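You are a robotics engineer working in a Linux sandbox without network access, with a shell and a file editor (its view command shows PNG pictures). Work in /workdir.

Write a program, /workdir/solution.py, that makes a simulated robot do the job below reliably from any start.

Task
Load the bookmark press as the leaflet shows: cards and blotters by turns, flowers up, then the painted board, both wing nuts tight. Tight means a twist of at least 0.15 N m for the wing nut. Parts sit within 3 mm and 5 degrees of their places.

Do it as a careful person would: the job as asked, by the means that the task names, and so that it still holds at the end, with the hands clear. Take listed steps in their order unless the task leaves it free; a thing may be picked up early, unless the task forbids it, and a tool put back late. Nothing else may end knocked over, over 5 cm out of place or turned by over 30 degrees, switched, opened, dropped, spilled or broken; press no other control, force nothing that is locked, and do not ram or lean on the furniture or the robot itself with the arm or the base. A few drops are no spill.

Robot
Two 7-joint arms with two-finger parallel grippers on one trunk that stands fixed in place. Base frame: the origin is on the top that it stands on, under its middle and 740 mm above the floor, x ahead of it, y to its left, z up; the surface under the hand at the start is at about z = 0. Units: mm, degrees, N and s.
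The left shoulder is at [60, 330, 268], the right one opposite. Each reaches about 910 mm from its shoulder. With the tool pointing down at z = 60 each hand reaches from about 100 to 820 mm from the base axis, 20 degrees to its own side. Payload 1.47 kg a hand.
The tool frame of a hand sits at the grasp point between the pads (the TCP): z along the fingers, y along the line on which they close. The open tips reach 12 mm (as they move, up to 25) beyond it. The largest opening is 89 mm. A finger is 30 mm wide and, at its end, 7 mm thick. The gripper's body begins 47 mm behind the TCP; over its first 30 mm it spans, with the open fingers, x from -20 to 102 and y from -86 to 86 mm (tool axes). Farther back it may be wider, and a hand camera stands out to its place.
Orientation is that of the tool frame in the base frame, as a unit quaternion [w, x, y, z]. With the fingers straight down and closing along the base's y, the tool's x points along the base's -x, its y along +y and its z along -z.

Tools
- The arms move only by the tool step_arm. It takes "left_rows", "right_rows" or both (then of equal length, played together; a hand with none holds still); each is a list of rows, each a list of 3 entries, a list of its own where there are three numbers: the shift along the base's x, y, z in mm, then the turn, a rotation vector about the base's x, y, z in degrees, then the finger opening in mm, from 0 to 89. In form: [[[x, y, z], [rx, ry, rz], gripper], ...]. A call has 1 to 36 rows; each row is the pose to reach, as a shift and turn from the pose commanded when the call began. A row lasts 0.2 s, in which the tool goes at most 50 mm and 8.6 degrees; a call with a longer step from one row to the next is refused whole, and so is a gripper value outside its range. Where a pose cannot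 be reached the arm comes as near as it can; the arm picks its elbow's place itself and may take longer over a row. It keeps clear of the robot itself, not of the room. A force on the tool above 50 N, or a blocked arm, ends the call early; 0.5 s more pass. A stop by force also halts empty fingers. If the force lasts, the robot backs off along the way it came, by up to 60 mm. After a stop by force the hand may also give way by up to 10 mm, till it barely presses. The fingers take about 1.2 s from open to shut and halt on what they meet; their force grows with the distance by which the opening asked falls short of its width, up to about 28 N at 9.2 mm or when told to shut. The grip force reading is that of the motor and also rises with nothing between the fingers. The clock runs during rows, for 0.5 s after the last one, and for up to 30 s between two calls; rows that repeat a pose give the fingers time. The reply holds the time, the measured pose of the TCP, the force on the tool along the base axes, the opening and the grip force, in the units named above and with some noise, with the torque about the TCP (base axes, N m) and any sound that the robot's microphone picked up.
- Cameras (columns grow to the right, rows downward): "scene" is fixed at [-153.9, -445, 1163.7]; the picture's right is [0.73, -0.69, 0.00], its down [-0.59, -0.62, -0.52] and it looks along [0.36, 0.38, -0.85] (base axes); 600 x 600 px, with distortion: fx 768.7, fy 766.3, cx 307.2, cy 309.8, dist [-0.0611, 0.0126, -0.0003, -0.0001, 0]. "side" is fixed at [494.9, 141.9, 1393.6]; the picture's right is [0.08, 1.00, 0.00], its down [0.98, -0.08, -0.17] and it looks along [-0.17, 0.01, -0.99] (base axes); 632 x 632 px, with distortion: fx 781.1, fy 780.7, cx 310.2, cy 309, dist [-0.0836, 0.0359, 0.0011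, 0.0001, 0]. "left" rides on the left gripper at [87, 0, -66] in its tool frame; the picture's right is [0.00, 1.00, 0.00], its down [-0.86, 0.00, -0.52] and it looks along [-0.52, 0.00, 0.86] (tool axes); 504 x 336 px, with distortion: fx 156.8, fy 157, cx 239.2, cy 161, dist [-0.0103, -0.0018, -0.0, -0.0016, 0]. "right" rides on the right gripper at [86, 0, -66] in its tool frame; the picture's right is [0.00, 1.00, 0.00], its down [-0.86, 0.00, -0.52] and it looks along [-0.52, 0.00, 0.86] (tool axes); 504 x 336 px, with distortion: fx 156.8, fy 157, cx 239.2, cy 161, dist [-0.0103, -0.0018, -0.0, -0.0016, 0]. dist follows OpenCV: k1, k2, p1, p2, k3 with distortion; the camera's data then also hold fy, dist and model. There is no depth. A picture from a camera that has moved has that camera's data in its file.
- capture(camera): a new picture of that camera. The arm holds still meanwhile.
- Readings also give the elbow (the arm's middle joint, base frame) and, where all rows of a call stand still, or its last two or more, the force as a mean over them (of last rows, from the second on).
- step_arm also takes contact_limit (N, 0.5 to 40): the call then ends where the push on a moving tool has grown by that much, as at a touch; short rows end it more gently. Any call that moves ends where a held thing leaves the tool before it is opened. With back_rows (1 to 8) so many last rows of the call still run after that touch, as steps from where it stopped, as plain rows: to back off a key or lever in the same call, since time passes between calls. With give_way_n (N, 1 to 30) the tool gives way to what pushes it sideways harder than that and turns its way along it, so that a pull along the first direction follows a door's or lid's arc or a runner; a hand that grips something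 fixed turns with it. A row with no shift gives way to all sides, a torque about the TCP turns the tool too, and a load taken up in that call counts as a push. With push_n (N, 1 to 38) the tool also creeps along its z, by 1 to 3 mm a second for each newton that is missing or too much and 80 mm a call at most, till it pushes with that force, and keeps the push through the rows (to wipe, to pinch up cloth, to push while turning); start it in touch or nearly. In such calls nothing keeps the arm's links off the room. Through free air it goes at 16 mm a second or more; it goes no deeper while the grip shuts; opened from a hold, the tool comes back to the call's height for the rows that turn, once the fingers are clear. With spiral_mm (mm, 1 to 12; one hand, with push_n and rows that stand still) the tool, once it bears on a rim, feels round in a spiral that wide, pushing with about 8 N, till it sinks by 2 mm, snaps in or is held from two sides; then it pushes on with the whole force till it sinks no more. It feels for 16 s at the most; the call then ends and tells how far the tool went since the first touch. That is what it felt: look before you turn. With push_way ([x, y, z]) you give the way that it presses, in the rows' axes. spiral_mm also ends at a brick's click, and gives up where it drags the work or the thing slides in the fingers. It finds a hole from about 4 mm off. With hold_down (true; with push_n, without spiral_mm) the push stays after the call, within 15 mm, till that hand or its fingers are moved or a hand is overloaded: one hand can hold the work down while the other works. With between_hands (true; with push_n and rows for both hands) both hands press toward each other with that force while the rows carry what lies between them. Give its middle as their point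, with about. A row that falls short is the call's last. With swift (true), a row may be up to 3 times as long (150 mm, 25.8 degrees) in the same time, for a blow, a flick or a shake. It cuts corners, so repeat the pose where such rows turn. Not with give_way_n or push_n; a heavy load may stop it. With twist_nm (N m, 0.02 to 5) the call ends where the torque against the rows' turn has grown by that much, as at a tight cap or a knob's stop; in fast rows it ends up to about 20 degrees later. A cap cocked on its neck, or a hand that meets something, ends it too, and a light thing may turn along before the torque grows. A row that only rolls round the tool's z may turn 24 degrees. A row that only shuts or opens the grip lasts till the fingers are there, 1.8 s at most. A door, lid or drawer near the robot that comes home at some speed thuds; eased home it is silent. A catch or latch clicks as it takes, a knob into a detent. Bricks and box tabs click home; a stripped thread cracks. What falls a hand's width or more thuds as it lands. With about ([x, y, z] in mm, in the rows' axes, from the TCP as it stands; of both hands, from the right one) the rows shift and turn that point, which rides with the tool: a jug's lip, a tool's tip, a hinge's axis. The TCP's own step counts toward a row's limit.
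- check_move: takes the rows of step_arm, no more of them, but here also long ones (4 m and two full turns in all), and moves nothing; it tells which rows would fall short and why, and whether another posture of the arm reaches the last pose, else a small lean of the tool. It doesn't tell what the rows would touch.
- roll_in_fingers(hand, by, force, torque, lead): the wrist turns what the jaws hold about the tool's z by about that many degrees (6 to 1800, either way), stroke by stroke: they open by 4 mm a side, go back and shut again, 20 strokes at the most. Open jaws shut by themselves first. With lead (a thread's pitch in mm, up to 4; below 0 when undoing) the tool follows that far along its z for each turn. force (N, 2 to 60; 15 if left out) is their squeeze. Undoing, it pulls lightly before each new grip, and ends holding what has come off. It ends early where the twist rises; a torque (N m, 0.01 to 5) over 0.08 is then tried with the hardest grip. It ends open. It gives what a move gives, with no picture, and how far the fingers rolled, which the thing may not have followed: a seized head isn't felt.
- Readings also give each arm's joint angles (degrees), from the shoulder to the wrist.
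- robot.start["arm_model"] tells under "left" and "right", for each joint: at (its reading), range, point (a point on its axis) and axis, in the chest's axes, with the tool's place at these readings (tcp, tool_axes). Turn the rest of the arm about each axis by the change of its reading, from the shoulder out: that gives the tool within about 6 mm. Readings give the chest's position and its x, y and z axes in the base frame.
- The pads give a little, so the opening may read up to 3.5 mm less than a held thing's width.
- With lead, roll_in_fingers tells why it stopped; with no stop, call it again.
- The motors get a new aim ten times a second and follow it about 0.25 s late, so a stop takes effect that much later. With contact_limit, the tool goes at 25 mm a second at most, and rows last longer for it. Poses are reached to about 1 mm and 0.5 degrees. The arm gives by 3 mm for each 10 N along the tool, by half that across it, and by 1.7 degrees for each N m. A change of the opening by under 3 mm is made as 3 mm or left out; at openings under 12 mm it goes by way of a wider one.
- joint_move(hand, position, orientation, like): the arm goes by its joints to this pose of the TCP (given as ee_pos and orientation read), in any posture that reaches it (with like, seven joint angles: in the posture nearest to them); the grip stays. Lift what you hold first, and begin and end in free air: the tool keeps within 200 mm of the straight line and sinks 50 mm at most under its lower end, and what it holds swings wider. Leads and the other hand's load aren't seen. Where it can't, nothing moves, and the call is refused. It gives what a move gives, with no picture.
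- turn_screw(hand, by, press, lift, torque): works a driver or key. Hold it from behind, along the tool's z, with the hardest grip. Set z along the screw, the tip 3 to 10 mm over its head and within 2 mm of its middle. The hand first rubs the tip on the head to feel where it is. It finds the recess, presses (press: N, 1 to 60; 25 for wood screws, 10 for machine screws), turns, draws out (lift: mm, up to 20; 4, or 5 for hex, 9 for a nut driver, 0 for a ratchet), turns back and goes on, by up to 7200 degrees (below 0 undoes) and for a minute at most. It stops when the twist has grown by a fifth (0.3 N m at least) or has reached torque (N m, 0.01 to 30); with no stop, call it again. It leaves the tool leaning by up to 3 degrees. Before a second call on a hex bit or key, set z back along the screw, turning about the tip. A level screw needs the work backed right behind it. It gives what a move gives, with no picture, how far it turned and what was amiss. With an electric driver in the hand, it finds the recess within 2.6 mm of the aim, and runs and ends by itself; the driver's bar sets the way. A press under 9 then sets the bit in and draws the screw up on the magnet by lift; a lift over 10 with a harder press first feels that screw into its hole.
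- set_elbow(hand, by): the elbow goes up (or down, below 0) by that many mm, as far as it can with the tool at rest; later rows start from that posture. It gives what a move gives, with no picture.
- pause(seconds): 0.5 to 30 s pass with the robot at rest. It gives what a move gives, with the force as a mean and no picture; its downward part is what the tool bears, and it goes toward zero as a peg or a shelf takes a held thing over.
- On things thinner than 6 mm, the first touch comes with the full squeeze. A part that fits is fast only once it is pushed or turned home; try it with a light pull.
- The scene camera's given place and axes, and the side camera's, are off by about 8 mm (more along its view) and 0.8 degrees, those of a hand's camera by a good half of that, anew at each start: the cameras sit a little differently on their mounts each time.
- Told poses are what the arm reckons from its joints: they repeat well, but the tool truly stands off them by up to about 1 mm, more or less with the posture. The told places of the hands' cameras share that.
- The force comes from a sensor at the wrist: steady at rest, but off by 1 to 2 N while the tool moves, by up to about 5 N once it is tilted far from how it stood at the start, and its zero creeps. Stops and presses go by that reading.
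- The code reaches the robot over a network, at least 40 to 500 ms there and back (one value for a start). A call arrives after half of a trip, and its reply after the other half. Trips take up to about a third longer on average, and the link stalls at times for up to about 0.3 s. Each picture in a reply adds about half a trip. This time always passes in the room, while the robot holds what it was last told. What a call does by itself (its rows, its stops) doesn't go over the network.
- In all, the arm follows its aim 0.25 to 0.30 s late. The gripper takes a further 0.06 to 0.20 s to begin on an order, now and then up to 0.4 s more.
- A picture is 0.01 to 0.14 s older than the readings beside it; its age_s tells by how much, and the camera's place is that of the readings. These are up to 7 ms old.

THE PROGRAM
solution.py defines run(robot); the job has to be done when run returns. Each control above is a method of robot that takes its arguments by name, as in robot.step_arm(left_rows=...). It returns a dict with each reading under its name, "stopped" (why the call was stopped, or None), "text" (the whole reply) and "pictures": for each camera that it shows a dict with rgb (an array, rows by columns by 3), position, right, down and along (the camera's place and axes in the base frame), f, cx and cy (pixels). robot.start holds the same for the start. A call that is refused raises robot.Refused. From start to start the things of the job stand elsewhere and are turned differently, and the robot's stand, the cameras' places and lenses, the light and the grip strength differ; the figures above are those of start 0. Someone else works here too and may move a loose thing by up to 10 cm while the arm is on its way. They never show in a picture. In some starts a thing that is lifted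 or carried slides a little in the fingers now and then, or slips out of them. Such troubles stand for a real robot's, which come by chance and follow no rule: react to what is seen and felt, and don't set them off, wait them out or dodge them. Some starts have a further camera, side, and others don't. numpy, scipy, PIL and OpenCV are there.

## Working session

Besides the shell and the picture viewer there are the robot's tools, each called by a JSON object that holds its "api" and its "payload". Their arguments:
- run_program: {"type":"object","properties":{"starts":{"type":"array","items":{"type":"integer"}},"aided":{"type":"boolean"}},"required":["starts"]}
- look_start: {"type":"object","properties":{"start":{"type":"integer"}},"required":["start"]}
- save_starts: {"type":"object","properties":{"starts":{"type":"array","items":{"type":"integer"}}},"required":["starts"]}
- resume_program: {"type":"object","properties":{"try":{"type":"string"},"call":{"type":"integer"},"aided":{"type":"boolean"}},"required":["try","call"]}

Start 0 reads:
time_s: 0.0
left_ee_pos: [380.1, 95.1, 315.6]
left_orientation: [-0.001, 0.0, 1.0, 0.0]
left_ft_force: [0.0, 0.0, 0.0]
left_moment: [0.0, 0.0, 0.0]
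left_finger_gap: 88.9
left_grip_force: 0.1
left_joint angles: [43.5, -16.1, -6.3, 119.0, -1.7, 77.0, -142.2]
left_elbow: [42.0, 356.0, 563.9]
right_ee_pos: [443.2, -215.6, 270.6]
right_orientation: [0.0, 0.001, 1.0, 0.001]
right_ft_force: [0.0, 0.0, 0.0]
right_moment: [0.0, 0.0, 0.0]
right_finger_gap: 88.9
right_grip_force: 0.0
right_joint angles: [96.8, -42.1, -61.8, 122.7, -36.6, 82.2, -131.6]
right_elbow: [127.1, -501.0, 502.0]
chest position: [-0.0, 0.0, 268.0]
chest axes: [[1.0, -0.0004, 0.0], [0.0004, 1.0, 0.0], [0.0, 0.0, 1.0]]
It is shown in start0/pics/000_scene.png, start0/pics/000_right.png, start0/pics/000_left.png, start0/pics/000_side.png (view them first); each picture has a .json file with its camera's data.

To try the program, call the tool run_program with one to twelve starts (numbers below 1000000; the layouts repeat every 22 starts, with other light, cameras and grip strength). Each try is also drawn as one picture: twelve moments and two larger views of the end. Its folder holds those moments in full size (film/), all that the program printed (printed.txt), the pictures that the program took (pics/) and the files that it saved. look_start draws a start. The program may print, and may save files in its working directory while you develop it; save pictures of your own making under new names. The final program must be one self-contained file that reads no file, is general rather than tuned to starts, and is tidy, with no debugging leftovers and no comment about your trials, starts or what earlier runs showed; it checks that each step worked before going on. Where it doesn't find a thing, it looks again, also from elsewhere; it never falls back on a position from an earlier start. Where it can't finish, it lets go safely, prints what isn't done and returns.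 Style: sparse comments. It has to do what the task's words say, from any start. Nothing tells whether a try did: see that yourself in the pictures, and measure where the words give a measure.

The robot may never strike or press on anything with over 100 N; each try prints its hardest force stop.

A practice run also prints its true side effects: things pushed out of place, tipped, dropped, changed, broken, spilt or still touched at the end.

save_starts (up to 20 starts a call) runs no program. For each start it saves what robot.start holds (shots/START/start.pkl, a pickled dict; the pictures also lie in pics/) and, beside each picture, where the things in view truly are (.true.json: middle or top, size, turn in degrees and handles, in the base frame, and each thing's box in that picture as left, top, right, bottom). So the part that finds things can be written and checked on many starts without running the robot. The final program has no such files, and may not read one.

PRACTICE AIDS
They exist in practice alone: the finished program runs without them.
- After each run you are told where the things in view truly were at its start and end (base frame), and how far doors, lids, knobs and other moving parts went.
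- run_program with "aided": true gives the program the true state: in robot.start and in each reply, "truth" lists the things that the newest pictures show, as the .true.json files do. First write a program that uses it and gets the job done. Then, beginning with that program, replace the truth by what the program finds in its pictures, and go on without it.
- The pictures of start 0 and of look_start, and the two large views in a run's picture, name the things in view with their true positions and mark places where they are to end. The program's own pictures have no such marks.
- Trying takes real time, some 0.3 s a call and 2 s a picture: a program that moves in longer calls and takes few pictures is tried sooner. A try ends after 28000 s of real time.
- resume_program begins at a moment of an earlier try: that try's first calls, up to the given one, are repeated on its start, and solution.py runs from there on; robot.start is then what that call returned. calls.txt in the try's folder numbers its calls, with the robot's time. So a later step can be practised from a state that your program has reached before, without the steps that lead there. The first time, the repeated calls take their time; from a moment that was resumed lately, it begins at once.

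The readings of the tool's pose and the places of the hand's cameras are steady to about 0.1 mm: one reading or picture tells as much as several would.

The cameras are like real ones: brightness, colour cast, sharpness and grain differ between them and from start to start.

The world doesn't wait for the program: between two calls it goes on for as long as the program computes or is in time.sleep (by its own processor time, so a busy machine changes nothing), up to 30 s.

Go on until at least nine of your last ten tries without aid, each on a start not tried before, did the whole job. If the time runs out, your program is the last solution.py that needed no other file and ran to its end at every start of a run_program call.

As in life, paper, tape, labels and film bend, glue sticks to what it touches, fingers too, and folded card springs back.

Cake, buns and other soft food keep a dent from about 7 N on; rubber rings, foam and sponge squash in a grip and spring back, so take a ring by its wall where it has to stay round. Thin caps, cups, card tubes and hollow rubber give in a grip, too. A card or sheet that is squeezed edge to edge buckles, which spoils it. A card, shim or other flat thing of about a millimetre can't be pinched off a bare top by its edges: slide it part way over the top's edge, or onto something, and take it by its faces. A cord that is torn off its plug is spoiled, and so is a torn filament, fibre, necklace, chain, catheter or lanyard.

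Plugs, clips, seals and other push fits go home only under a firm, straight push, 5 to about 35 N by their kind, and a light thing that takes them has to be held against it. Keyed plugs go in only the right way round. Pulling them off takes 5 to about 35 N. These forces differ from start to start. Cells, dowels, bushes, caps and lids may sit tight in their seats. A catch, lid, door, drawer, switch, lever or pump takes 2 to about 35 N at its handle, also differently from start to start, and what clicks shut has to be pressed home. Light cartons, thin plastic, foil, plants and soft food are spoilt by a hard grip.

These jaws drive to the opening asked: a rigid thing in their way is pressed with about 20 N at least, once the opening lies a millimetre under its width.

```bash
cd /workdir; ls -laR . | head -50; cat start0/pics/*.json; nproc; python3 -V
```

```text
.:
total 16
drwxr-xr-x  4 agent agent 4096 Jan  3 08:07 .
drwxr-xr-x 22 root  root  4096 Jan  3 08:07 ..
drwxr-xr-x  2 agent agent 4096 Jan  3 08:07 pics
drwxr-xr-x  3 agent agent 4096 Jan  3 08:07 start0

./pics:
total 8
drwxr-xr-x 2 agent agent 4096 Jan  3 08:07 .
drwxr-xr-x 4 agent agent 4096 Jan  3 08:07 ..

./start0:
total 12
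drwxr-xr-x 3 agent agent 4096 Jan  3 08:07 .
drwxr-xr-x 4 agent agent 4096 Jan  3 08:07 ..
drwxr-xr-x 2 agent agent 4096 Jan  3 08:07 pics

./start0/pics:
total 1568
drwxr-xr-x 2 agent agent   4096 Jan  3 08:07 .
drwxr-xr-x 3 agent agent   4096 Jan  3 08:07 ..
-rw-r--r-- 1 agent agent    270 Jan  1  1970 000_left.json
-rw-r--r-- 1 agent agent 233155 Jan  1  1970 000_left.png
-rw-r--r-- 1 agent agent    266 Jan  1  1970 000_right.json
-rw-r--r-- 1 agent agent 244464 Jan  1  1970 000_right.png
-rw-r--r-- 1 agent agent    276 Jan  1  1970 000_scene.json
-rw-r--r-- 1 agent agent 518828 Jan  1  1970 000_scene.png
-rw-r--r-- 1 agent agent    270 Jan  1  1970 000_side.json
-rw-r--r-- 1 agent agent 578475 Jan  1  1970 000_side.png
{"position": [293.4, 96.8, 380.7], "right": [-0.0017, 1.0, -0.0005], "down": [0.8568, 0.0017, 0.5157], "along": [0.5157, 0.0005, -0.8568], "f": 156.8, "cx": 239.2, "cy": 161.0, "fy": 157.0, "dist": [-0.0103, -0.0018, -0.0, -0.0016, 0], "model": "radial", "age_s": 0.091}{"position": [357.6, -215.8, 336.7], "right": [-0.0009, 1.0, 0.0016], "down": [0.8566, 0.0, 0.516], "along": [0.516, 0.0018, -0.8566], "f": 156.8, "cx": 239.2, "cy": 161.0, "fy": 157.0, "dist": [-0.0103, -0.0018, -0.0, -0.0016, 0], "model": "radial", "age_s": 0.068}{"position": [-153.9, -445.0, 1163.7], "right": [0.7265, -0.6871, 0.0], "down": [-0.5851, -0.6186, -0.5244], "along": [0.3603, 0.381, -0.8515], "f": 768.7, "cx": 307.2, "cy": 309.8, "fy": 766.3, "dist": [-0.0611, 0.0126, -0.0003, -0.0001, 0], "model": "radial", "age_s": 0.07}{"position": [494.9, 141.9, 1393.6], "right": [0.08, 0.9968, 0.0], "down": [0.982, -0.0788, -0.1715], "along": [-0.1709, 0.0137, -0.9852], "f": 781.1, "cx": 310.2, "cy": 309.0, "fy": 780.7, "dist": [-0.0836, 0.0359, 0.0011, 0.0001, 0], "model": "radial", "age_s":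 0.068}2
Python 3.13.15
```

View /workdir/start0/pics/000_scene.png

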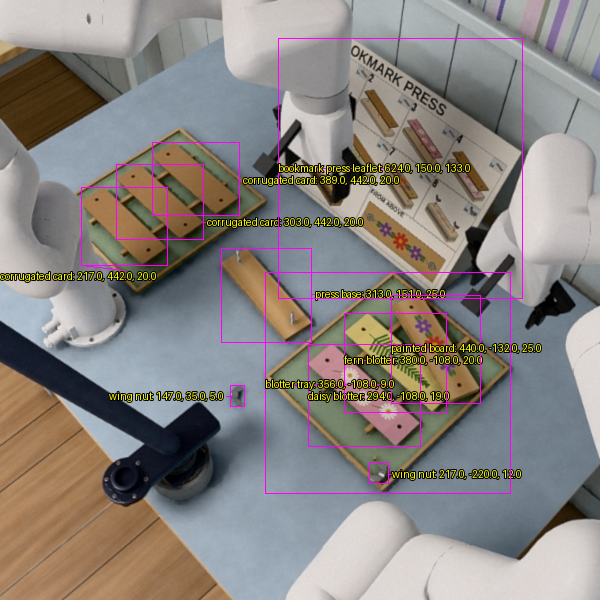

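View /workdir/start0/pics/000_side.png

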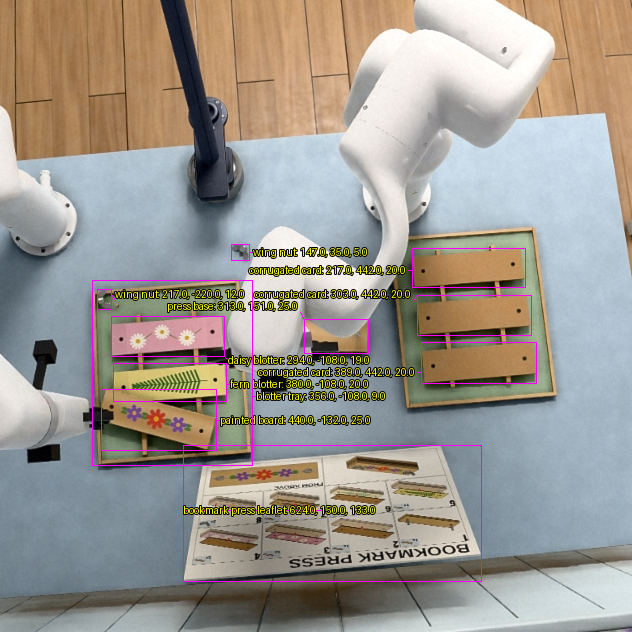

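View /workdir/start0/pics/000_left.png

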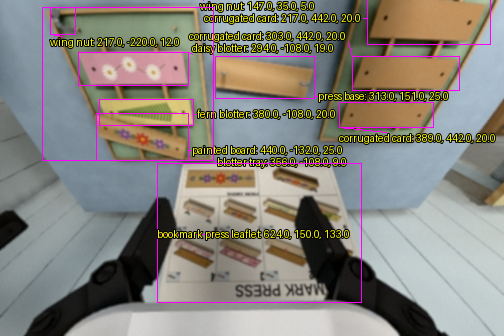

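View /workdir/start0/pics/000_right.png

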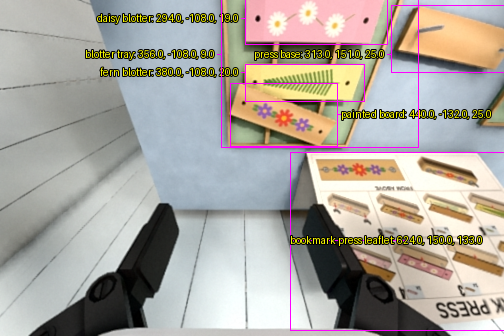

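{"api": "save_starts", "payload": {"starts": [0,1,2,3,4,5,6,7,8,9,10,11]}}

```text
shots/0: start.pkl, pics/000_scene.true.json, pics/000_right.true.json, pics/000_left.true.json, pics/000_side.true.json
shots/1: start.pkl, pics/000_scene.true.json, pics/000_right.true.json, pics/000_left.true.json, pics/000_side.true.json
shots/2: start.pkl, pics/000_scene.true.json, pics/000_right.true.json, pics/000_left.true.json, pics/000_side.true.json
shots/3: start.pkl, pics/000_scene.true.json, pics/000_right.true.json, pics/000_left.true.json, pics/000_side.true.json
shots/4: start.pkl, pics/000_scene.true.json, pics/000_right.true.json, pics/000_left.true.json, pics/000_side.true.json
shots/5: start.pkl, pics/000_scene.true.json, pics/000_right.true.json, pics/000_left.true.json, pics/000_side.true.json
shots/6: start.pkl, pics/000_scene.true.json, pics/000_right.true.json, pics/000_left.true.json, pics/000_side.true.json
shots/7: start.pkl, pics/000_scene.true.json, pics/000_right.true.json, pics/000_left.true.json, pics/000_side.true.json
shots/8: start.pkl, pics/000_scene.true.json, pics/000_right.true.json, pics/000_left.true.json, pics/000_side.true.json
shots/9: start.pkl, pics/000_scene.true.json, pics/000_right.true.json, pics/000_left.true.json, pics/000_side.true.json
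shots/10: start.pkl, pics/000_scene.true.json, pics/000_right.true.json, pics/000_left.true.json, pics/000_side.true.json
shots/11: start.pkl, pics/000_scene.true.json, pics/000_right.true.json, pics/000_left.true.json, pics/000_side.true.json
```

```bash
cd /workdir; ls -R shots/0 shots/1; cat shots/0/pics/000_scene.true.json; echo; cat shots/0/pics/000_side.true.json; python3 -c "
import pickle
s=pickle.load(open('shots/0/start.pkl','rb'))
for k,v in s.items():
    if k=='pictures':
        for c,p in v.items(): print(c,{a:(b if a!='rgb' else b.shape) for a,b in p.items()})
    else: print(k,':',v)
"; pip list 2>/dev/null
```

```text
shots/0:
pics
start.pkl

shots/0/pics:
000_left.json
000_left.png
000_left.true.json
000_right.json
000_right.png
000_right.true.json
000_scene.json
000_scene.png
000_scene.true.json
000_side.json
000_side.png
000_side.true.json

shots/1:
pics
start.pkl

shots/1/pics:
000_left.json
000_left.png
000_left.true.json
000_right.json
000_right.png
000_right.true.json
000_scene.json
000_scene.png
000_scene.true.json
000_side.json
000_side.png
000_side.true.json
{"time_s": 0.0, "things": [{"name": "press base", "centre": [313.0, 151.0, 25.0], "size": [200.0, 56.0, 51.0], "yaw": -97.0, "tilt": 0, "foot_top_z": [0.0, 51.0], "box": [221, 248, 311, 342]}, {"name": "corrugated card", "centre": [217.0, 442.0, 20.0], "size": [200.0, 56.0, 4.0], "yaw": -90.0, "tilt": 0, "foot_top_z": [18.0, 22.0], "box": [81, 187, 167, 265]}, {"name": "daisy blotter", "centre": [294.0, -108.0, 19.0], "size": [200.0, 56.0, 2.0], "yaw": -90.0, "tilt": 0, "foot_top_z": [18.0, 21.0], "box": [308, 344, 420, 446]}, {"name": "corrugated card", "centre": [303.0, 442.0, 20.0], "size": [200.0, 56.0, 4.0], "yaw": -90.0, "tilt": 0, "foot_top_z": [18.0, 22.0], "box": [116, 164, 203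, 239]}, {"name": "fern blotter", "centre": [380.0, -108.0, 20.0], "size": [200.0, 56.0, 2.0], "yaw": -90.0, "tilt": 1, "foot_top_z": [17.0, 23.0], "box": [344, 313, 446, 412]}, {"name": "corrugated card", "centre": [389.0, 442.0, 20.0], "size": [200.0, 56.0, 4.0], "yaw": -90.0, "tilt": 0, "foot_top_z": [18.0, 22.0], "box": [152, 142, 239, 215]}, {"name": "painted board", "centre": [440.0, -132.0, 25.0], "size": [200.0, 56.0, 12.0], "yaw": 71.0, "tilt": 3, "foot_top_z": [18.0, 33.0], "box": [391, 295, 480, 403]}, {"name": "wing nut", "centre": [147.0, 35.0, 5.0], "size": [36.0, 14.0, 19.0], "yaw": 45.0, "tilt": 113, "foot_top_z": [-5.0, 15.0], "box": [230, 385, 244, 406]}, {"name": "wing nut", "centre": [217.0, -220.0, 12.0], "size": [36.0, 14.0, 19.0], "yaw": -166.0, "tilt": 98, "foot_top_z": [0.0, 24.0], "box": [369, 462, 388, 483]}, {"name": "blotter tray", "centre": [356.0, -108.0, 9.0], "size": [270.0, 310.0, 18.0], "yaw": -90.0, "tilt": 0, "foot_top_z": [0.0, 18.0], "box": [265, 272, 510, 493]}, {"name": "bookmark press leaflet", "centre": [624.0, 150.0, 133.0], "size": [420.0, 193.0, 265.0], "yaw": -90.0, "tilt": 0, "foot_top_z": [0.0, 265.0], "box": [278, 38, 522, 298]}]}
{"time_s": 0.0, "things": [{"name": "press base", "centre": [313.0, 151.0, 25.0], "size": [200.0, 56.0, 51.0], "yaw": -97.0, "tilt": 0, "foot_top_z": [0.0, 51.0], "box": [304, 319, 368, 353]}, {"name": "corrugated card", "centre": [217.0, 442.0, 20.0], "size": [200.0, 56.0, 4.0], "yaw": -90.0, "tilt": 0, "foot_top_z": [18.0, 22.0], "box": [412, 248, 525, 287]}, {"name": "daisy blotter", "centre": [294.0, -108.0, 19.0], "size": [200.0, 56.0, 2.0], "yaw": -90.0, "tilt": 0, "foot_top_z": [18.0, 21.0], "box": [111, 316, 224, 356]}, {"name": "corrugated card", "centre": [303.0, 442.0, 20.0], "size":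 [200.0, 56.0, 4.0], "yaw": -90.0, "tilt": 0, "foot_top_z": [18.0, 22.0], "box": [417, 295, 531, 335]}, {"name": "fern blotter", "centre": [380.0, -108.0, 20.0], "size": [200.0, 56.0, 2.0], "yaw": -90.0, "tilt": 1, "foot_top_z": [17.0, 23.0], "box": [113, 363, 226, 401]}, {"name": "corrugated card", "centre": [389.0, 442.0, 20.0], "size": [200.0, 56.0, 4.0], "yaw": -90.0, "tilt": 0, "foot_top_z": [18.0, 22.0], "box": [421, 342, 536, 383]}, {"name": "painted board", "centre": [440.0, -132.0, 25.0], "size": [200.0, 56.0, 12.0], "yaw": 71.0, "tilt": 3, "foot_top_z": [18.0, 33.0], "box": [101, 389, 216, 450]}, {"name": "wing nut", "centre": [147.0, 35.0, 5.0], "size": [36.0, 14.0, 19.0], "yaw": 45.0, "tilt": 113, "foot_top_z": [-5.0, 15.0], "box": [231, 244, 249, 260]}, {"name": "wing nut", "centre": [217.0, -220.0, 12.0], "size": [36.0, 14.0, 19.0], "yaw": -166.0, "tilt": 98, "foot_top_z": [0.0, 24.0], "box": [97, 289, 111, 309]}, {"name": "blotter tray", "centre": [356.0, -108.0, 9.0], "size": [270.0, 310.0, 18.0], "yaw": -90.0, "tilt": 0, "foot_top_z": [0.0, 18.0], "box": [92, 280, 252, 465]}, {"name": "bookmark press leaflet", "centre": [624.0, 150.0, 133.0], "size": [420.0, 193.0, 265.0], "yaw": -90.0, "tilt": 0, "foot_top_z": [0.0, 265.0], "box": [183, 445, 481, 581]}]}stopped : None
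text : time_s: 0.0
left_ee_pos: [380.1, 95.1, 315.6]
left_orientation: [-0.001, 0.0, 1.0, 0.0]
left_ft_force: [0.0, 0.0, 0.0]
left_moment: [0.0, 0.0, 0.0]
left_finger_gap: 88.9
left_grip_force: 0.1
left_joint angles: [43.5, -16.1, -6.3, 119.0, -1.7, 77.0, -142.2]
left_elbow: [42.0, 356.0, 563.9]
right_ee_pos: [443.2, -215.6, 270.6]
right_orientation: [0.0, 0.001, 1.0, 0.001]
right_ft_force: [0.0, 0.0, 0.0]
right_moment: [0.0, 0.0, 0.0]
right_finger_gap: 88.9
right_grip_force: 0.0
right_joint angles: [96.8, -42.1, -61.8, 122.7, -36.6, 82.2, -131.6]
right_elbow: [127.1, -501.0, 502.0]
chest position: [-0.0, 0.0, 268.0]
chest axes: [[1.0, -0.0004, 0.0], [0.0004, 1.0, 0.0], [0.0, 0.0, 1.0]]
time_s : 0.0
left_ee_pos : [380.1, 95.1, 315.6]
left_orientation : [-0.001, 0.0, 1.0, 0.0]
left_ft_force : [0.0, 0.0, 0.0]
left_moment : [0.0, 0.0, 0.0]
left_finger_gap : 88.9
left_grip_force : 0.1
left_joint angles : [43.5, -16.1, -6.3, 119.0, -1.7, 77.0, -142.2]
left_elbow : [42.0, 356.0, 563.9]
right_ee_pos : [443.2, -215.6, 270.6]
right_orientation : [0.0, 0.001, 1.0, 0.001]
right_ft_force : [0.0, 0.0, 0.0]
right_moment : [0.0, 0.0, 0.0]
right_finger_gap : 88.9
right_grip_force : 0.0
right_joint angles : [96.8, -42.1, -61.8, 122.7, -36.6, 82.2, -131.6]
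right_elbow : [127.1, -501.0, 502.0]
chest position : [-0.0, 0.0, 268.0]
chest axes : [[1.0, -0.0004, 0.0], [0.0004, 1.0, 0.0], [0.0, 0.0, 1.0]]
scene {'position': array([-153.9, -445. , 1163.7]), 'right': array([ 0.7265, -0.6871,  0.    ]), 'down': array([-0.5851, -0.6186, -0.5244]), 'along': array([ 0.3603,  0.381 , -0.8515]), 'f': 768.7, 'cx': 307.2, 'cy': 309.8, 'fy': 766.3, 'dist': array([-0.0611,  0.0126, -0.0003, -0.0001,  0.    ]), 'model': 'radial', 'age_s': 0.07, 'rgb': (600, 600, 3)}
right {'position': array([ 357.6, -215.8,  336.7]), 'right': array([-9.0e-04,  1.0e+00,  1.6e-03]), 'down': array([0.8566, 0.    , 0.516 ]), 'along': array([ 0.516 ,  0.0018, -0.8566]), 'f': 156.8, 'cx': 239.2, 'cy': 161.0, 'fy': 157.0, 'dist': array([-0.0103, -0.0018, -0.    , -0.0016,  0.    ]), 'model': 'radial', 'age_s': 0.068, 'rgb': (336, 504, 3)}
left {'position': array([293.4,  96.8, 380.7]), 'right': array([-1.7e-03,  1.0e+00, -5.0e-04]), 'down': array([0.8568, 0.0017, 0.5157]), 'along': array([ 5.157e-01,  5.000e-04, -8.568e-01]), 'f': 156.8, 'cx': 239.2, 'cy': 161.0, 'fy': 157.0, 'dist': array([-0.0103, -0.0018, -0.    , -0.0016,  0.    ]), 'model': 'radial', 'age_s': 0.091, 'rgb': (336, 504, 3)}
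side {'position': array([ 494.9,  141.9, 1393.6]), 'right': array([0.08  , 0.9968, 0.    ]), 'down': array([ 0.982 , -0.0788, -0.1715]), 'along': array([-0.1709,  0.0137, -0.9852]), 'f': 781.1, 'cx': 310.2, 'cy': 309.0, 'fy': 780.7, 'dist': array([-0.0836,  0.0359,  0.0011,  0.0001,  0.    ]), 'model': 'radial', 'age_s': 0.068, 'rgb': (632, 632, 3)}
arm_model : {'left': {'at': [43.47, -16.09, -6.28, 119.02, -1.72, 77.01, -142.2], 'range': [[-175.0, 175.0], [-116.0, 118.0], [-175.0, 175.0], [-3.0, 181.0], [-175.0, 175.0], [-95.0, 178.0], [-175.0, 175.0]], 'point': [[60.0, 330.0, 0.0], [60.0, 330.0, 0.0], [1.1, 385.9, 281.6], [41.4, 355.5, 296.0], [320.2, 142.1, 294.4], [320.2, 142.1, 294.4], [380.2, 95.4, 197.4]], 'axis': [[0.0, 0.0, -1.0], [0.6879, 0.7258, 0.0], [0.2012, -0.1907, -0.9608], [0.6075, 0.7937, -0.0303], [-0.7695, 0.5976, 0.2251], [0.6131, 0.79, -0.0011], [0.001, 0.0007, 1.0]], 'slides': [False, False, False, False, False, False, False], 'tcp': [380.0, 95.3, 47.6], 'tool_axes': [[-1.0, 0.0003, 0.001], [0.0003, 1.0, -0.0007], [-0.001, -0.0007, -1.0]]}, 'right': {'at': [96.81, -42.13, -61.85, 122.75, -36.59, 82.2, -131.59], 'range': [[-175.0, 175.0], [-116.0, 118.0], [-175.0, 175.0], [-3.0, 181.0], [-175.0, 175.0], [-95.0, 178.0], [-175.0, 175.0]], 'point': [[60.0, -330.0, 0.0], [60.0, -330.0, 0.0], [83.3, -525.2, 217.3], [127.1, -501.4, 233.9], [392.7, -272.3, 249.3], [392.7, -272.3, 249.3], [443.2, -215.4, 152.4]], 'axis': [[0.0, 0.0, 1.0], [-0.9929, -0.1186, 0.0], [0.0796, -0.6661, 0.7416], [-0.546, 0.5933, 0.5915], [0.6584, 0.7405, -0.135], [-0.7472, 0.6646, 0.0011], [-0.0003, 0.0013, -1.0]], 'slides': [False, False, False, False, False, False, False], 'tcp': [443.2, -215.2, 2.6], 'tool_axes': [[-1.0, 0.001, 0.0003], [0.001, 1.0, 0.0013], [-0.0003, 0.0013,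 -1.0]]}}
```

{"api": "save_starts", "payload": {"starts": [12,13,14,15,16,17,18,19,20,21]}}

```text
shots/12: start.pkl, pics/000_scene.true.json, pics/000_right.true.json, pics/000_left.true.json, pics/000_side.true.json
shots/13: start.pkl, pics/000_scene.true.json, pics/000_right.true.json, pics/000_left.true.json, pics/000_side.true.json
shots/14: start.pkl, pics/000_scene.true.json, pics/000_right.true.json, pics/000_left.true.json, pics/000_side.true.json
shots/15: start.pkl, pics/000_scene.true.json, pics/000_right.true.json, pics/000_left.true.json, pics/000_side.true.json
shots/16: start.pkl, pics/000_scene.true.json, pics/000_right.true.json, pics/000_left.true.json, pics/000_side.true.json
shots/17: start.pkl, pics/000_scene.true.json, pics/000_right.true.json, pics/000_left.true.json, pics/000_side.true.json
shots/18: start.pkl, pics/000_scene.true.json, pics/000_right.true.json, pics/000_left.true.json, pics/000_side.true.json
shots/19: start.pkl, pics/000_scene.true.json, pics/000_right.true.json, pics/000_left.true.json, pics/000_side.true.json
shots/20: start.pkl, pics/000_scene.true.json, pics/000_right.true.json, pics/000_left.true.json, pics/000_side.true.json
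shots/21: start.pkl, pics/000_scene.true.json, pics/000_right.true.json, pics/000_left.true.json, pics/000_side.true.json
```

```bash
cd /workdir; mkdir -p dev; cat > dev/lst.py <<'E'
import json,glob,pickle,sys
for s in range(22):
    th={}
    for f in sorted(glob.glob(f'shots/{s}/pics/*.true.json')):
        for t in json.load(open(f))['things']:
            th[(t['name'],tuple(t['centre']))]=t
    st=pickle.load(open(f'shots/{s}/start.pkl','rb'))
    print('==',s,list(st['pictures']),st['left_ee_pos'],st['right_ee_pos'],st['chest position'],st['arm_model']['left']['point'][0],st['pictures']['scene']['position'])
    for k in sorted(th):
        t=th[k]; print('  ',t['name'][:12].ljust(12),[int(x) for x in t['centre']],[int(x) for x in t['size']],int(t['yaw']),t['tilt'],[int(x) for x in t['foot_top_z']],{a:b for a,b in t.items() if a not in('name','centre','size','yaw','tilt','foot_top_z','box')} or '')
E
python3 dev/lst.py | head -150
python3 -c "
from PIL import Image
for k in range(2):
    W=Image.new('RGB',(1800,1200))
    for i in range(6):
        W.paste(Image.open(f'shots/{k*6+i+1}/pics/000_scene.png').resize((600,600)),((i%3)*600,(i//3)*600))
    W.save(f'dev/m{k}.png')
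"
```

```text
== 0 ['scene', 'right', 'left', 'side'] [380.1, 95.1, 315.6] [443.2, -215.6, 270.6] [-0.0, 0.0, 268.0] [60.0, 330.0, 0.0] [-153.9 -445.  1163.7]
   blotter tray [356, -108, 9] [270, 310, 18] -90 0 [0, 18] 
   bookmark pre [624, 150, 133] [420, 193, 265] -90 0 [0, 265] 
   corrugated c [217, 442, 20] [200, 56, 4] -90 0 [18, 22] 
   corrugated c [303, 442, 20] [200, 56, 4] -90 0 [18, 22] 
   corrugated c [389, 442, 20] [200, 56, 4] -90 0 [18, 22] 
   daisy blotte [294, -108, 19] [200, 56, 2] -90 0 [18, 21] 
   fern blotter [380, -108, 20] [200, 56, 2] -90 1 [17, 23] 
   painted boar [440, -132, 25] [200, 56, 12] 71 3 [18, 33] 
   press base   [313, 151, 25] [200, 56, 51] -97 0 [0, 51] 
   wing nut     [147, 35, 5] [36, 14, 19] 45 113 [-5, 15] 
   wing nut     [217, -220, 12] [36, 14, 19] -166 98 [0, 24] 
== 1 ['scene', 'right', 'left', 'side'] [387.2, 56.7, 299.9] [414.4, -298.3, 263.5] [-0.0, -0.1, 268.1] [60.0, 330.0, 0.0] [  57.9 -422.8  844.3]
   blotter tray [355, -130, 9] [270, 310, 18] -90 0 [0, 18] 
   bookmark pre [624, 148, 133] [420, 193, 265] -90 0 [0, 265] 
   corrugated c [222, 461, 20] [200, 56, 4] -102 0 [18, 22] 
   corrugated c [306, 442, 20] [200, 56, 4] -102 0 [18, 22] 
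   corrugated c [390, 423, 20] [200, 56, 4] -102 0 [18, 22] 
   daisy blotte [293, -130, 19] [200, 56, 2] -90 0 [18, 21] 
   fern blotter [379, -130, 19] [200, 56, 2] -90 0 [18, 21] 
   painted boar [481, -165, 25] [200, 56, 12] -34 2 [16, 33] 
   press base   [350, 131, 25] [200, 56, 51] -116 0 [0, 51] 
   wing nut     [145, -154, 5] [36, 14, 19] 147 113 [-5, 15] 
   wing nut     [196, 147, 5] [36, 14, 19] -19 113 [-5, 15] 
== 2 ['scene', 'right', 'left', 'side'] [462.1, 27.9, 315.8] [478.4, -411.8, 248.4] [-0.1, 0.1, 267.9] [60.0, 330.0, 0.0] [530.2 852.4 694.9]
   blotter tray [319, -172, 9] [270, 310, 18] -77 0 [0, 18] 
   bookmark pre [623, 36, 133] [420, 193, 265] -87 0 [0, 265] 
   corrugated c [242, 450, 20] [200, 56, 4] -100 0 [18, 22] 
   corrugated c [327, 436, 20] [200, 56, 4] -100 0 [18, 22] 
   corrugated c [412, 422, 20] [200, 56, 4] -100 0 [18, 22] 
   daisy blotte [259, -184, 19] [200, 56, 2] -77 0 [18, 21] 
   fern blotter [343, -167, 19] [200, 56, 2] -76 0 [18, 21] 
   painted boar [348, -111, 26] [200, 56, 12] -165 0 [20, 33] 
   press base   [324, 97, 25] [200, 56, 51] 17 0 [0, 51] 
   wing nut     [170, -273, 9] [36, 14, 19] -15 92 [-5, 23] 
   wing nut     [199, -84, 11] [36, 14, 19] -169 113 [1, 21] 
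== 3 ['scene', 'right', 'left', 'side'] [372.8, 121.7, 298.4] [411.8, -211.4, 312.9] [-0.1, -0.0, 268.0] [60.0, 330.0, 0.0] [ -15.  -438.   809.1]
   blotter tray [272, -96, 9] [270, 310, 18] -104 0 [0, 18] 
   bookmark pre [631, 132, 133] [420, 193, 265] -90 0 [0, 265] 
   corrugated c [242, 462, 20] [200, 56, 4] -78 0 [18, 22] 
   corrugated c [326, 479, 20] [200, 56, 4] -78 0 [18, 22] 
   corrugated c [410, 497, 20] [200, 56, 4] -78 0 [18, 22] 
   daisy blotte [211, -82, 19] [200, 56, 2] -104 0 [18, 21] 
   fern blotter [295, -102, 19] [200, 56, 2] -104 0 [18, 21] 
   painted boar [442, -166, 19] [200, 56, 12] -15 8 [0, 37] 
   press base   [305, 145, 25] [200, 56, 51] -171 0 [0, 51] 
   wing nut     [140, -133, 11] [36, 14, 19] 90 113 [1, 21] 
   wing nut     [145, -27, 12] [36, 14, 19] -121 98 [0, 24] 
== 4 ['scene', 'right', 'left', 'side'] [510.7, 107.7, 243.1] [414.3, -206.3, 291.0] [-0.1, 0.0, 267.9] [60.0, 330.0, 0.0] [-196.3 -379.6  690.8]
   blotter tray [355, -130, 9] [270, 310, 18] -90 0 [0, 18] 
   bookmark pre [629, 131, 133] [420, 193, 265] -89 0 [0, 265] 
   card tray    [324, 367, 9] [270, 310, 18] -77 0 [0, 18] 
   corrugated c [241, 348, 20] [200, 56, 4] -77 0 [18, 22] 
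   corrugated c [324, 367, 20] [200, 56, 4] -77 0 [18, 22] 
   corrugated c [408, 386, 20] [200, 56, 4] -77 0 [18, 22] 
   daisy blotte [293, -130, 19] [200, 56, 2] -90 0 [18, 21] 
   fern blotter [379, -130, 19] [200, 56, 2] -90 0 [18, 21] 
   painted boar [434, -154, 26] [200, 56, 12] 0 2 [17, 34] 
   press base   [406, 124, 25] [200, 56, 51] 168 0 [0, 51] 
   wing nut     [114, -143, 5] [36, 14, 19] -69 113 [-5, 15] 
   wing nut     [141, -26, 5] [36, 14, 19] -119 113 [-5, 15] 
== 5 ['scene', 'right', 'left', 'side'] [377.3, 102.3, 300.7] [397.9, -236.4, 312.6] [-0.1, -0.0, 267.9] [60.0, 330.0, 0.0] [-198.2 -527.3 1187.8]
   blotter tray [305, -80, 9] [270, 310, 18] -90 0 [0, 18] 
   bookmark pre [574, 200, 133] [420, 193, 265] -90 0 [0, 265] 
   corrugated c [210, 468, 20] [200, 56, 4] -95 0 [18, 22] 
   corrugated c [296, 461, 20] [200, 56, 4] -95 0 [18, 22] 
   corrugated c [381, 454, 20] [200, 56, 4] -95 0 [18, 22] 
   daisy blotte [243, -80, 19] [200, 56, 2] -90 0 [18, 21] 
   fern blotter [329, -80, 19] [200, 56, 2] -90 0 [18, 21] 
   painted boar [416, -134, 25] [200, 56, 12] 162 2 [16, 34] 
   press base   [72, 130, 25] [200, 56, 51] 1 0 [0, 51] 
   wing nut     [37, -142, 5] [36, 14, 19] -144 113 [-5, 15] 
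   wing nut     [200, 61, 9] [36, 14, 19] -16 79 [-7, 25] 
== 6 ['scene', 'right', 'left', 'side'] [434.5, 159.2, 248.5] [397.5, -236.6, 294.3] [0.1, -0.0, 268.0] [60.0, 330.0, 0.0] [-156.  -444.6  852.1]
   blotter tray [355, -130, 9] [270, 310, 18] -90 0 [0, 18] 
   bookmark pre [628, 168, 133] [420, 193, 265] -91 0 [0, 265] 
   card tray    [327, 455, 9] [270, 310, 18] -87 0 [0, 18] 
   corrugated c [242, 451, 20] [200, 56, 4] -87 0 [18, 22] 
   corrugated c [327, 455, 20] [200, 56, 4] -87 0 [18, 22] 
   corrugated c [413, 459, 20] [200, 56, 4] -87 0 [18, 22] 
   daisy blotte [293, -130, 19] [200, 56, 2] -90 0 [18, 21] 
   fern blotter [379, -131, 25] [200, 56, 2] -90 7 [13, 38] 
   painted boar [450, -189, 24] [200, 56, 12] -122 0 [18, 30] 
   press base   [121, 191, 25] [200, 56, 51] 21 0 [0, 51] 
   wing nut     [63, -100, 5] [36, 14, 19] 176 113 [-5, 15] 
   wing nut     [131, -95, 5] [36, 14, 19] 78 113 [-5, 15] 
== 7 ['scene', 'right', 'left', 'side'] [431.9, 166.1, 251.3] [373.4, -118.0, 343.1] [0.1, -0.1, 268.2] [60.0, 330.0, 0.0] [384.5 939.9 680.7]
   blotter tray [281, -77, 9] [270, 310, 18] -94 0 [0, 18] 
   bookmark pre [567, 166, 133] [420, 193, 265] -88 0 [0, 265] 
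   corrugated c [130, 530, 20] [200, 56, 4] -91 0 [18, 22] 
   corrugated c [216, 529, 20] [200, 56, 4] -91 0 [18, 22] 
   corrugated c [302, 528, 20] [200, 56, 4] -91 0 [18, 22] 
   daisy blotte [219, -72, 19] [200, 56, 2] -94 0 [18, 21] 
   fern blotter [305, -78, 19] [200, 56, 2] -94 0 [18, 21] 
   painted boar [337, -56, 26] [200, 56, 12] 13 1 [18, 35] 
   press base   [292, 150, 25] [200, 56, 51] -17 0 [0, 51] 
   wing nut     [137, 151, 5] [36, 14, 19] -65 113 [-5, 15] 
   wing nut     [152, -96, 11] [36, 14, 19] -74 113 [1, 21] 
== 8 ['scene', 'right', 'left', 'side'] [419.7, 195.3, 306.8] [423.7, -187.3, 312.1] [0.2, -0.1, 267.8] [60.0, 330.0, 0.0] [-152.9 -337.7  800. ]
   blotter tray [355, -80, 9] [270, 310, 18] -90 0 [0, 18] 
   bookmark pre [624, 200, 133] [420, 193, 265] -90 0 [0, 265] 
   corrugated c [231, 544, 20] [200, 56, 4] -102 0 [18, 22] 
   corrugated c [315, 526, 20] [200, 56, 4] -102 0 [18, 22] 
   corrugated c [399, 508, 20] [200, 56, 4] -102 0 [18, 22] 
   daisy blotte [293, -80, 19] [200, 56, 2] -90 0 [18, 21] 
   fern blotter [379, -80, 19] [200, 56, 2] -90 0 [18, 21] 
   painted boar [467, -106, 24] [200, 56, 12] 81 0 [18, 30] 
   press base   [231, 222, 25] [200, 56, 51] 94 0 [0, 51] 
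   wing nut     [169, -71, 5] [36, 14, 19] 103 113 [-5, 15] 
   wing nut     [186, 31, 8] [36, 14, 19] 33 86 [-6, 22] 
== 9 ['scene', 'right', 'left', 'side'] [384.3, -74.8, 341.7] [415.5, -439.2, 307.5] [0.1, -0.1, 268.1] [60.0, 330.0, 0.0] [-95.3 -23.9 779.7]
   blotter tray [355, -330, 9] [270, 310, 18] -90 0 [0, 18] 
   bookmark pre [624, -50, 133] [420, 193, 265] -90 0 [0, 265] 
   card tray    [285, 119, 9] [270, 310, 18] -77 0 [0, 18] 
   corrugated c [201, 101, 20] [200, 56, 4] -77 0 [18, 22] 
   corrugated c [285, 119, 20] [200, 56, 4] -77 0 [18, 22] 
   corrugated c [368, 138, 20] [200, 56, 4] -77 0 [18, 22] 
   daisy blotte [293, -330, 19] [200, 56, 2] -90 0 [18, 21] 
   fern blotter [379, -330, 19] [200, 56, 2] -90 0 [18, 21] 
   painted boar [435, -441, 20] [200, 56, 12] -104 4 [6, 33] 
   press base   [175, -132, 25] [200, 56, 51] 6 0 [0, 51] 
   wing nut     [153, -267, 5] [36, 14, 19] 110 113 [-5, 15] 
   wing nut     [178, -521, 5] [36, 14, 19] 131 113 [-5, 15] 
== 10 ['scene', 'right', 'left', 'side'] [385.9, 65.1, 340.8] [449.2, -312.5, 241.4] [0.1, 0.1, 268.0] [60.0, 330.0, 0.0] [-120.3 -587.3 1191.9]
   blotter tray [355, -130, 9] [270, 310, 18] -90 0 [0, 18] 
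   bookmark pre [624, 150, 133] [420, 193, 265] -90 0 [0, 265] 
   corrugated c [217, 453, 20] [200, 56, 4] -87 0 [18, 22] 
   corrugated c [303, 457, 20] [200, 56, 4] -87 0 [18, 22] 
   corrugated c [389, 461, 20] [200, 56, 4] -87 0 [18, 22] 
   daisy blotte [293, -130, 19] [200, 56, 2] -90 0 [18, 21] 
   fern blotter [379, -131, 25] [200, 56, 2] -90 7 [13, 38] 
   painted boar [425, -216, 22] [200, 56, 12] 22 7 [11, 33] 
   press base   [209, 113, 25] [200, 56, 51] 24 0 [0, 51] 
   wing nut     [83, -182, 5] [36, 14, 19] -124 113 [-5, 15] 
   wing nut     [216, -93, 12] [36, 14, 19] -92 101 [3, 20] 
== 11 ['scene', 'right', 'left', 'side'] [387.1, 57.6, 321.3] [394.2, -242.5, 337.3] [0.0, -0.1, 268.1] [60.0, 330.0, 0.0] [558.7 822.1 781.6]
   blotter tray [311, -125, 9] [270, 310, 18] -96 0 [0, 18] 
   bookmark pre [630, 248, 133] [420, 193, 265] -91 0 [0, 265] 
   corrugated c [256, 456, 20] [200, 56, 4] -83 0 [18, 22] 
   corrugated c [342, 467, 20] [200, 56, 4] -83 0 [18, 22] 
   corrugated c [427, 477, 20] [200, 56, 4] -83 0 [18, 22] 
   daisy blotte [249, -118, 19] [200, 56, 2] -96 0 [18, 21] 
   fern blotter [335, -128, 20] [200, 56, 2] -96 1 [17, 23] 
   painted boar [388, -162, 25] [200, 56, 12] -113 3 [18, 33] 
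   press base   [242, 171, 25] [200, 56, 51] -86 0 [0, 51] 
   wing nut     [147, -81, 8] [36, 14, 19] 119 84 [-6, 23] 
   wing nut     [201, -346, 5] [36, 14, 19] 147 113 [-5, 15] 
== 12 ['scene', 'right', 'left', 'side'] [377.5, 104.6, 327.9] [456.6, -290.8, 258.9] [0.0, 0.0, 268.0] [60.0, 330.0, 0.0] [609.9 790.9 731.4]
   blotter tray [355, -130, 9] [270, 310, 18] -90 0 [0, 18] 
   bookmark pre [625, 156, 133] [420, 193, 265] -90 0 [0, 265] Exception ignored on flushing sys.stdout:
BrokenPipeError: [Errno 32] Broken pipe
```

View /workdir/dev/m0.png

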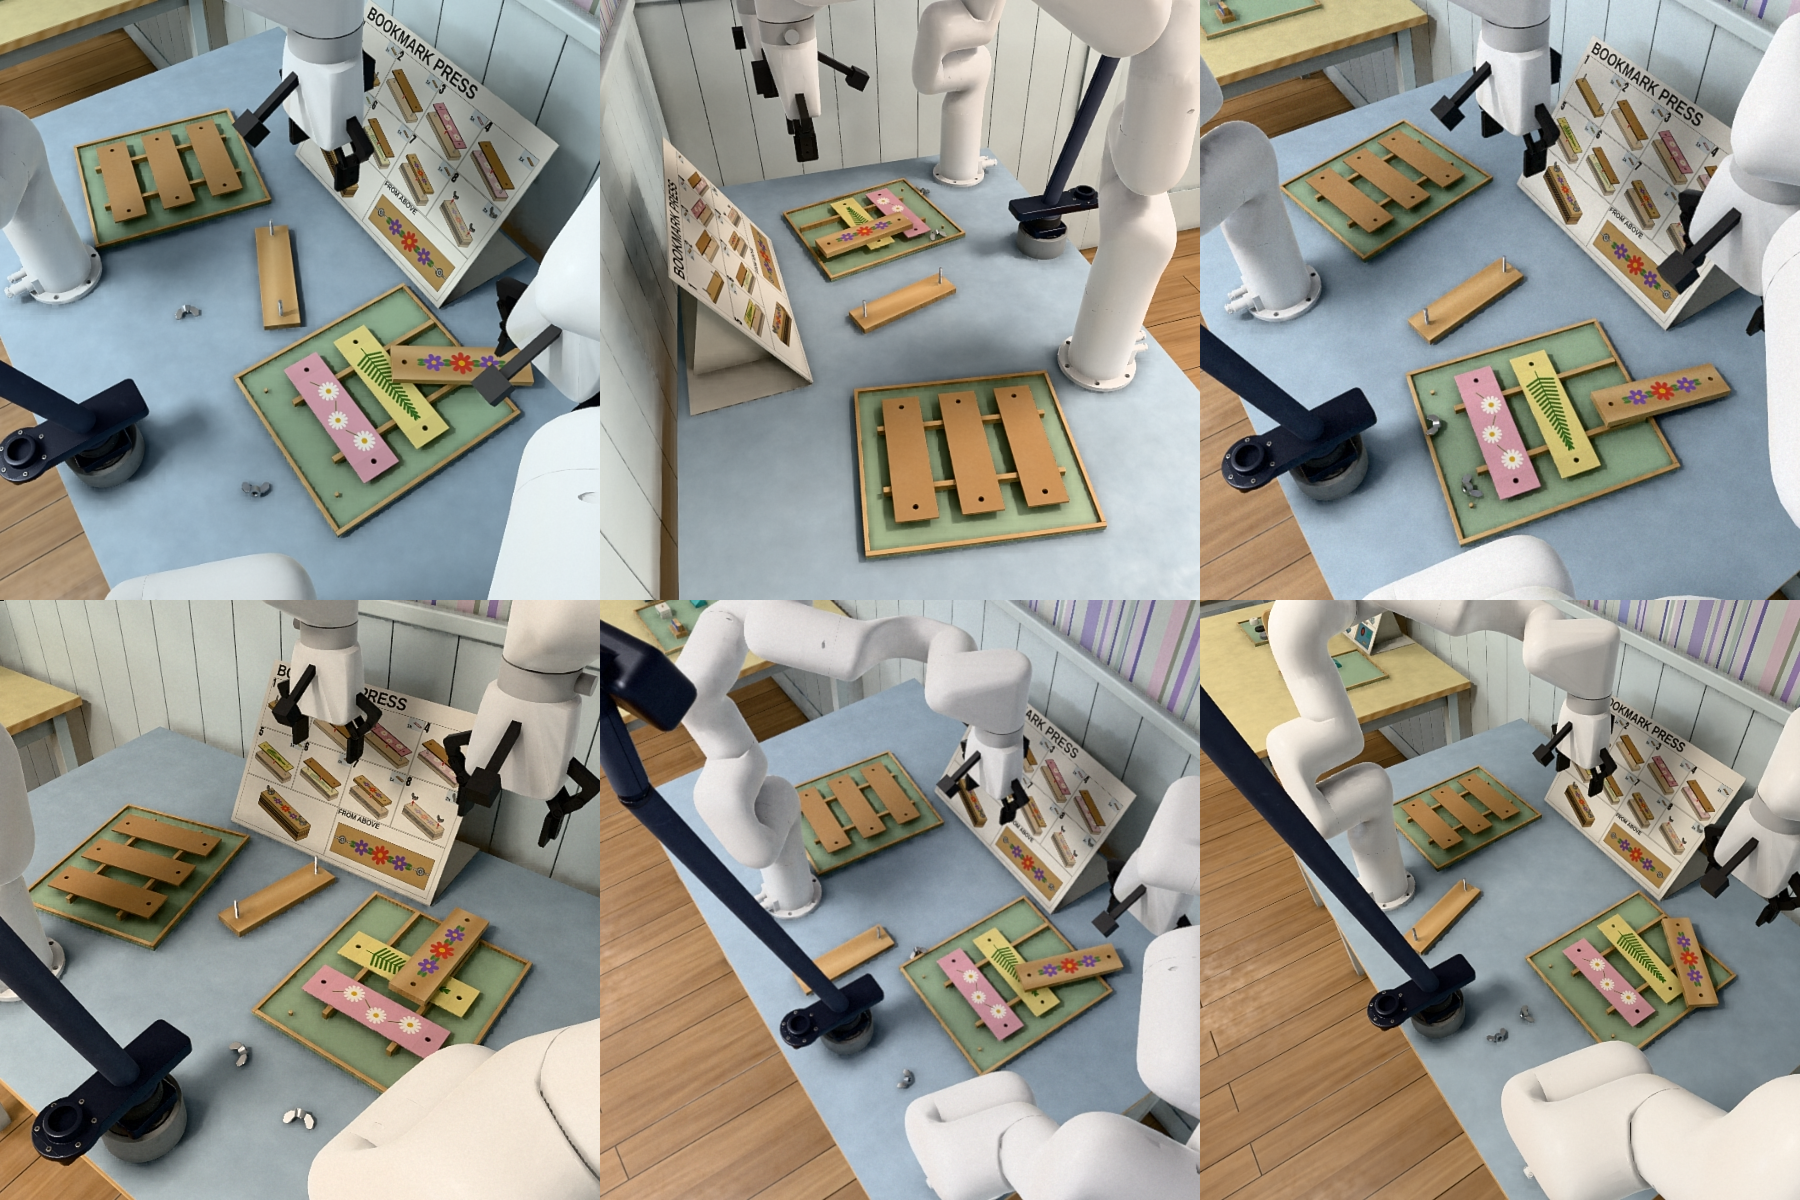

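```bash
cd /workdir; python3 dev/lst.py | sed -n '148,400p' | grep -v "corrugated" | cut -c1-110 | sed 's/\[[0-9]*, [0-9]*, [0-9]*\] \(-\?[0-9]* [0-9]* \[\)/\1/'
python3 -c "
from PIL import Image
import os
for k in range(2):
    W=Image.new('RGB',(1800,1200))
    for i in range(6):
        W.paste(Image.open(f'shots/{k*6+i+10}/pics/000_scene.png').resize((600,600)),((i%3)*600,(i//3)*600))
    W.save(f'dev/m{k}.png')
"
```

```text
== 12 ['scene', 'right', 'left', 'side'] [377.5, 104.6, 327.9] [456.6, -290.8, 258.9] [0.0, 0.0, 268.0] [60.0,
   blotter tray [355, -130, 9] -90 0 [0, 18] 
   bookmark pre [625, 156, 133] -90 0 [0, 265] 
   daisy blotte [292, -130, 19] -89 0 [18, 21] 
   fern blotter [379, -130, 19] -90 0 [18, 21] 
   painted boar [408, -83, 26] 4 1 [18, 35] 
   press base   [259, 121, 25] 178 0 [0, 51] 
   wing nut     [69, -102, 5] 98 113 [-5, 15] 
   wing nut     [69, 99, 5] -136 113 [-5, 15] 
== 13 ['scene', 'right', 'left', 'side'] [390.1, -35.0, 279.6] [368.6, -531.5, 348.5] [0.0, 0.2, 268.0] [60.0,
   blotter tray [355, -430, 9] -90 0 [0, 18] 
   bookmark pre [614, -46, 133] -91 0 [0, 265] 
   card tray    [286, 173, 9] -88 0 [0, 18] 
   daisy blotte [293, -430, 19] -90 0 [18, 21] 
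   fern blotter [379, -430, 19] -90 0 [18, 21] 
   painted boar [417, -411, 26] 69 3 [17, 35] 
   press base   [229, -92, 25] 41 0 [0, 51] 
   wing nut     [123, -604, 5] 106 113 [-5, 15] 
   wing nut     [220, -314, 12] 162 99 [0, 24] 
== 14 ['scene', 'right', 'left', 'side'] [358.1, 157.8, 342.6] [425.2, -182.3, 276.1] [0.1, -0.1, 267.8] [60.0
   blotter tray [355, -80, 9] -90 0 [0, 18] 
   bookmark pre [627, 185, 133] -89 0 [0, 265] 
   daisy blotte [293, -80, 19] -90 0 [18, 21] 
   fern blotter [379, -80, 25] -90 6 [13, 37] 
   painted boar [417, 35, 20] 68 6 [3, 37] 
   press base   [226, 199, 25] 21 0 [0, 51] 
   wing nut     [127, 80, 5] 173 113 [-5, 15] 
   wing nut     [215, -272, 5] 128 113 [-5, 15] 
== 15 ['scene', 'right', 'left', 'side'] [462.9, -5.9, 274.2] [185.7, -710.2, 288.3] [-0.0, -0.2, 267.8] [60.0
   blotter tray [355, -430, 9] -90 0 [0, 18] 
   bookmark pre [625, -166, 133] -91 0 [0, 265] 
   card tray    [282, 128, 9] -95 0 [0, 18] 
   daisy blotte [293, -430, 19] -90 0 [18, 21] 
   fern blotter [379, -430, 19] -90 0 [18, 21] 
   painted boar [406, -452, 26] 102 0 [20, 33] 
   press base   [388, -115, 25] -149 0 [0, 51] 
   wing nut     [153, -346, 5] 10 113 [-5, 15] 
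   wing nut     [363, -635, 5] 23 113 [-5, 15] 
== 16 ['scene', 'right', 'left', 'side'] [462.7, 19.8, 259.9] [410.8, -342.9, 314.5] [0.0, 0.1, 268.0] [60.0, 
   blotter tray [355, -180, 9] -90 0 [0, 18] 
   bookmark pre [629, 135, 133] -90 0 [0, 265] 
   daisy blotte [293, -180, 19] -90 0 [18, 21] 
   fern blotter [379, -180, 20] -90 0 [18, 22] 
   painted boar [439, -165, 25] -80 3 [18, 33] 
   press base   [380, 106, 25] -110 0 [0, 51] 
   wing nut     [83, -97, 5] 111 113 [-5, 15] 
   wing nut     [285, -360, 5] -63 113 [-5, 15] 
== 17 ['scene', 'right', 'left', 'side'] [369.8, 127.8, 345.5] [411.9, -210.6, 281.1] [0.1, -0.0, 268.0] [60.0
   blotter tray [355, -130, 9] -90 0 [0, 18] 
   bookmark pre [624, 150, 133] -90 0 [0, 265] 
   daisy blotte [293, -130, 19] -90 0 [18, 21] 
   fern blotter [379, -130, 19] -90 0 [18, 21] 
   painted boar [447, -153, 25] -13 2 [17, 34] 
   press base   [275, 200, 25] -30 0 [0, 51] 
   wing nut     [69, -144, 5] -96 113 [-5, 15] 
   wing nut     [260, 53, 5] -164 113 [-5, 15] 
== 18 ['scene', 'right', 'left', 'side'] [462.8, -7.4, 282.6] [68.6, -730.5, 315.6] [-0.1, 0.0, 268.0] [60.0, 
   bookmark pre [618, -201, 133] -93 0 [0, 265] 
   card tray    [272, 117, 9] -84 0 [0, 18] 
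   daisy blotte [271, -471, 19] -89 0 [18, 21] 
   fern blotter [357, -470, 24] -89 5 [14, 33] 
   painted boar [412, -542, 24] 84 5 [9, 39] 
   press base   [349, -154, 25] 91 0 [0, 51] 
   wing nut     [211, -443, 11] -77 113 [1, 21] 
   wing nut     [218, -620, 9] -57 93 [-5, 23] 
== 19 ['scene', 'right', 'left', 'side'] [387.8, 51.6, 322.2] [371.1, -277.1, 314.7] [-0.1, 0.0, 268.1] [60.0,
   blotter tray [295, -146, 9] -92 0 [0, 18] 
   bookmark pre [581, 161, 133] -91 0 [0, 265] 
   daisy blotte [233, -141, 19] -91 0 [18, 21] 
   fern blotter [318, -147, 25] -91 6 [13, 37] 
   painted boar [339, -211, 25] -140 6 [10, 40] 
   press base   [373, 144, 25] 126 0 [0, 51] 
   wing nut     [35, -111, 5] 131 113 [-5, 15] 
   wing nut     [179, 61, 5] -167 113 [-5, 15] 
== 20 ['scene', 'right', 'left', 'side'] [462.1, -26.3, 281.3] [333.2, -440.9, 348.7] [-0.0, 0.1, 267.7] [60.0
   blotter tray [355, -230, 9] -90 0 [0, 18] 
   bookmark pre [627, 62, 133] -91 0 [0, 265] 
   daisy blotte [293, -230, 19] -90 0 [18, 21] 
   fern blotter [379, -230, 19] -90 0 [18, 21] 
   painted boar [427, -243, 26] 77 2 [18, 34] 
   press base   [289, 62, 25] 15 0 [0, 51] 
   wing nut     [35, -84, 5] -103 113 [-5, 15] 
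   wing nut     [123, -255, 5] 8 113 [-5, 15] 
== 21 ['scene', 'right', 'left', 'side'] [413.1, 209.5, 305.1] [348.4, -178.5, 346.1] [-0.2, 0.2, 268.0] [60.0
   blotter tray [355, -130, 9] -90 0 [0, 18] 
   bookmark pre [627, 172, 133] -90 0 [0, 265] 
   card tray    [311, 477, 9] -91 0 [0, 18] 
   daisy blotte [293, -130, 19] -90 0 [18, 21] 
   fern blotter [379, -130, 22] -89 3 [16, 28] 
   painted boar [441, -43, 23] 64 4 [10, 36] 
   press base   [374, 243, 25] -144 0 [0, 51] 
   wing nut     [108, -147, 5] 71 113 [-5, 15] 
   wing nut     [360, 100, 5] 47 113 [-5, 15] 
```

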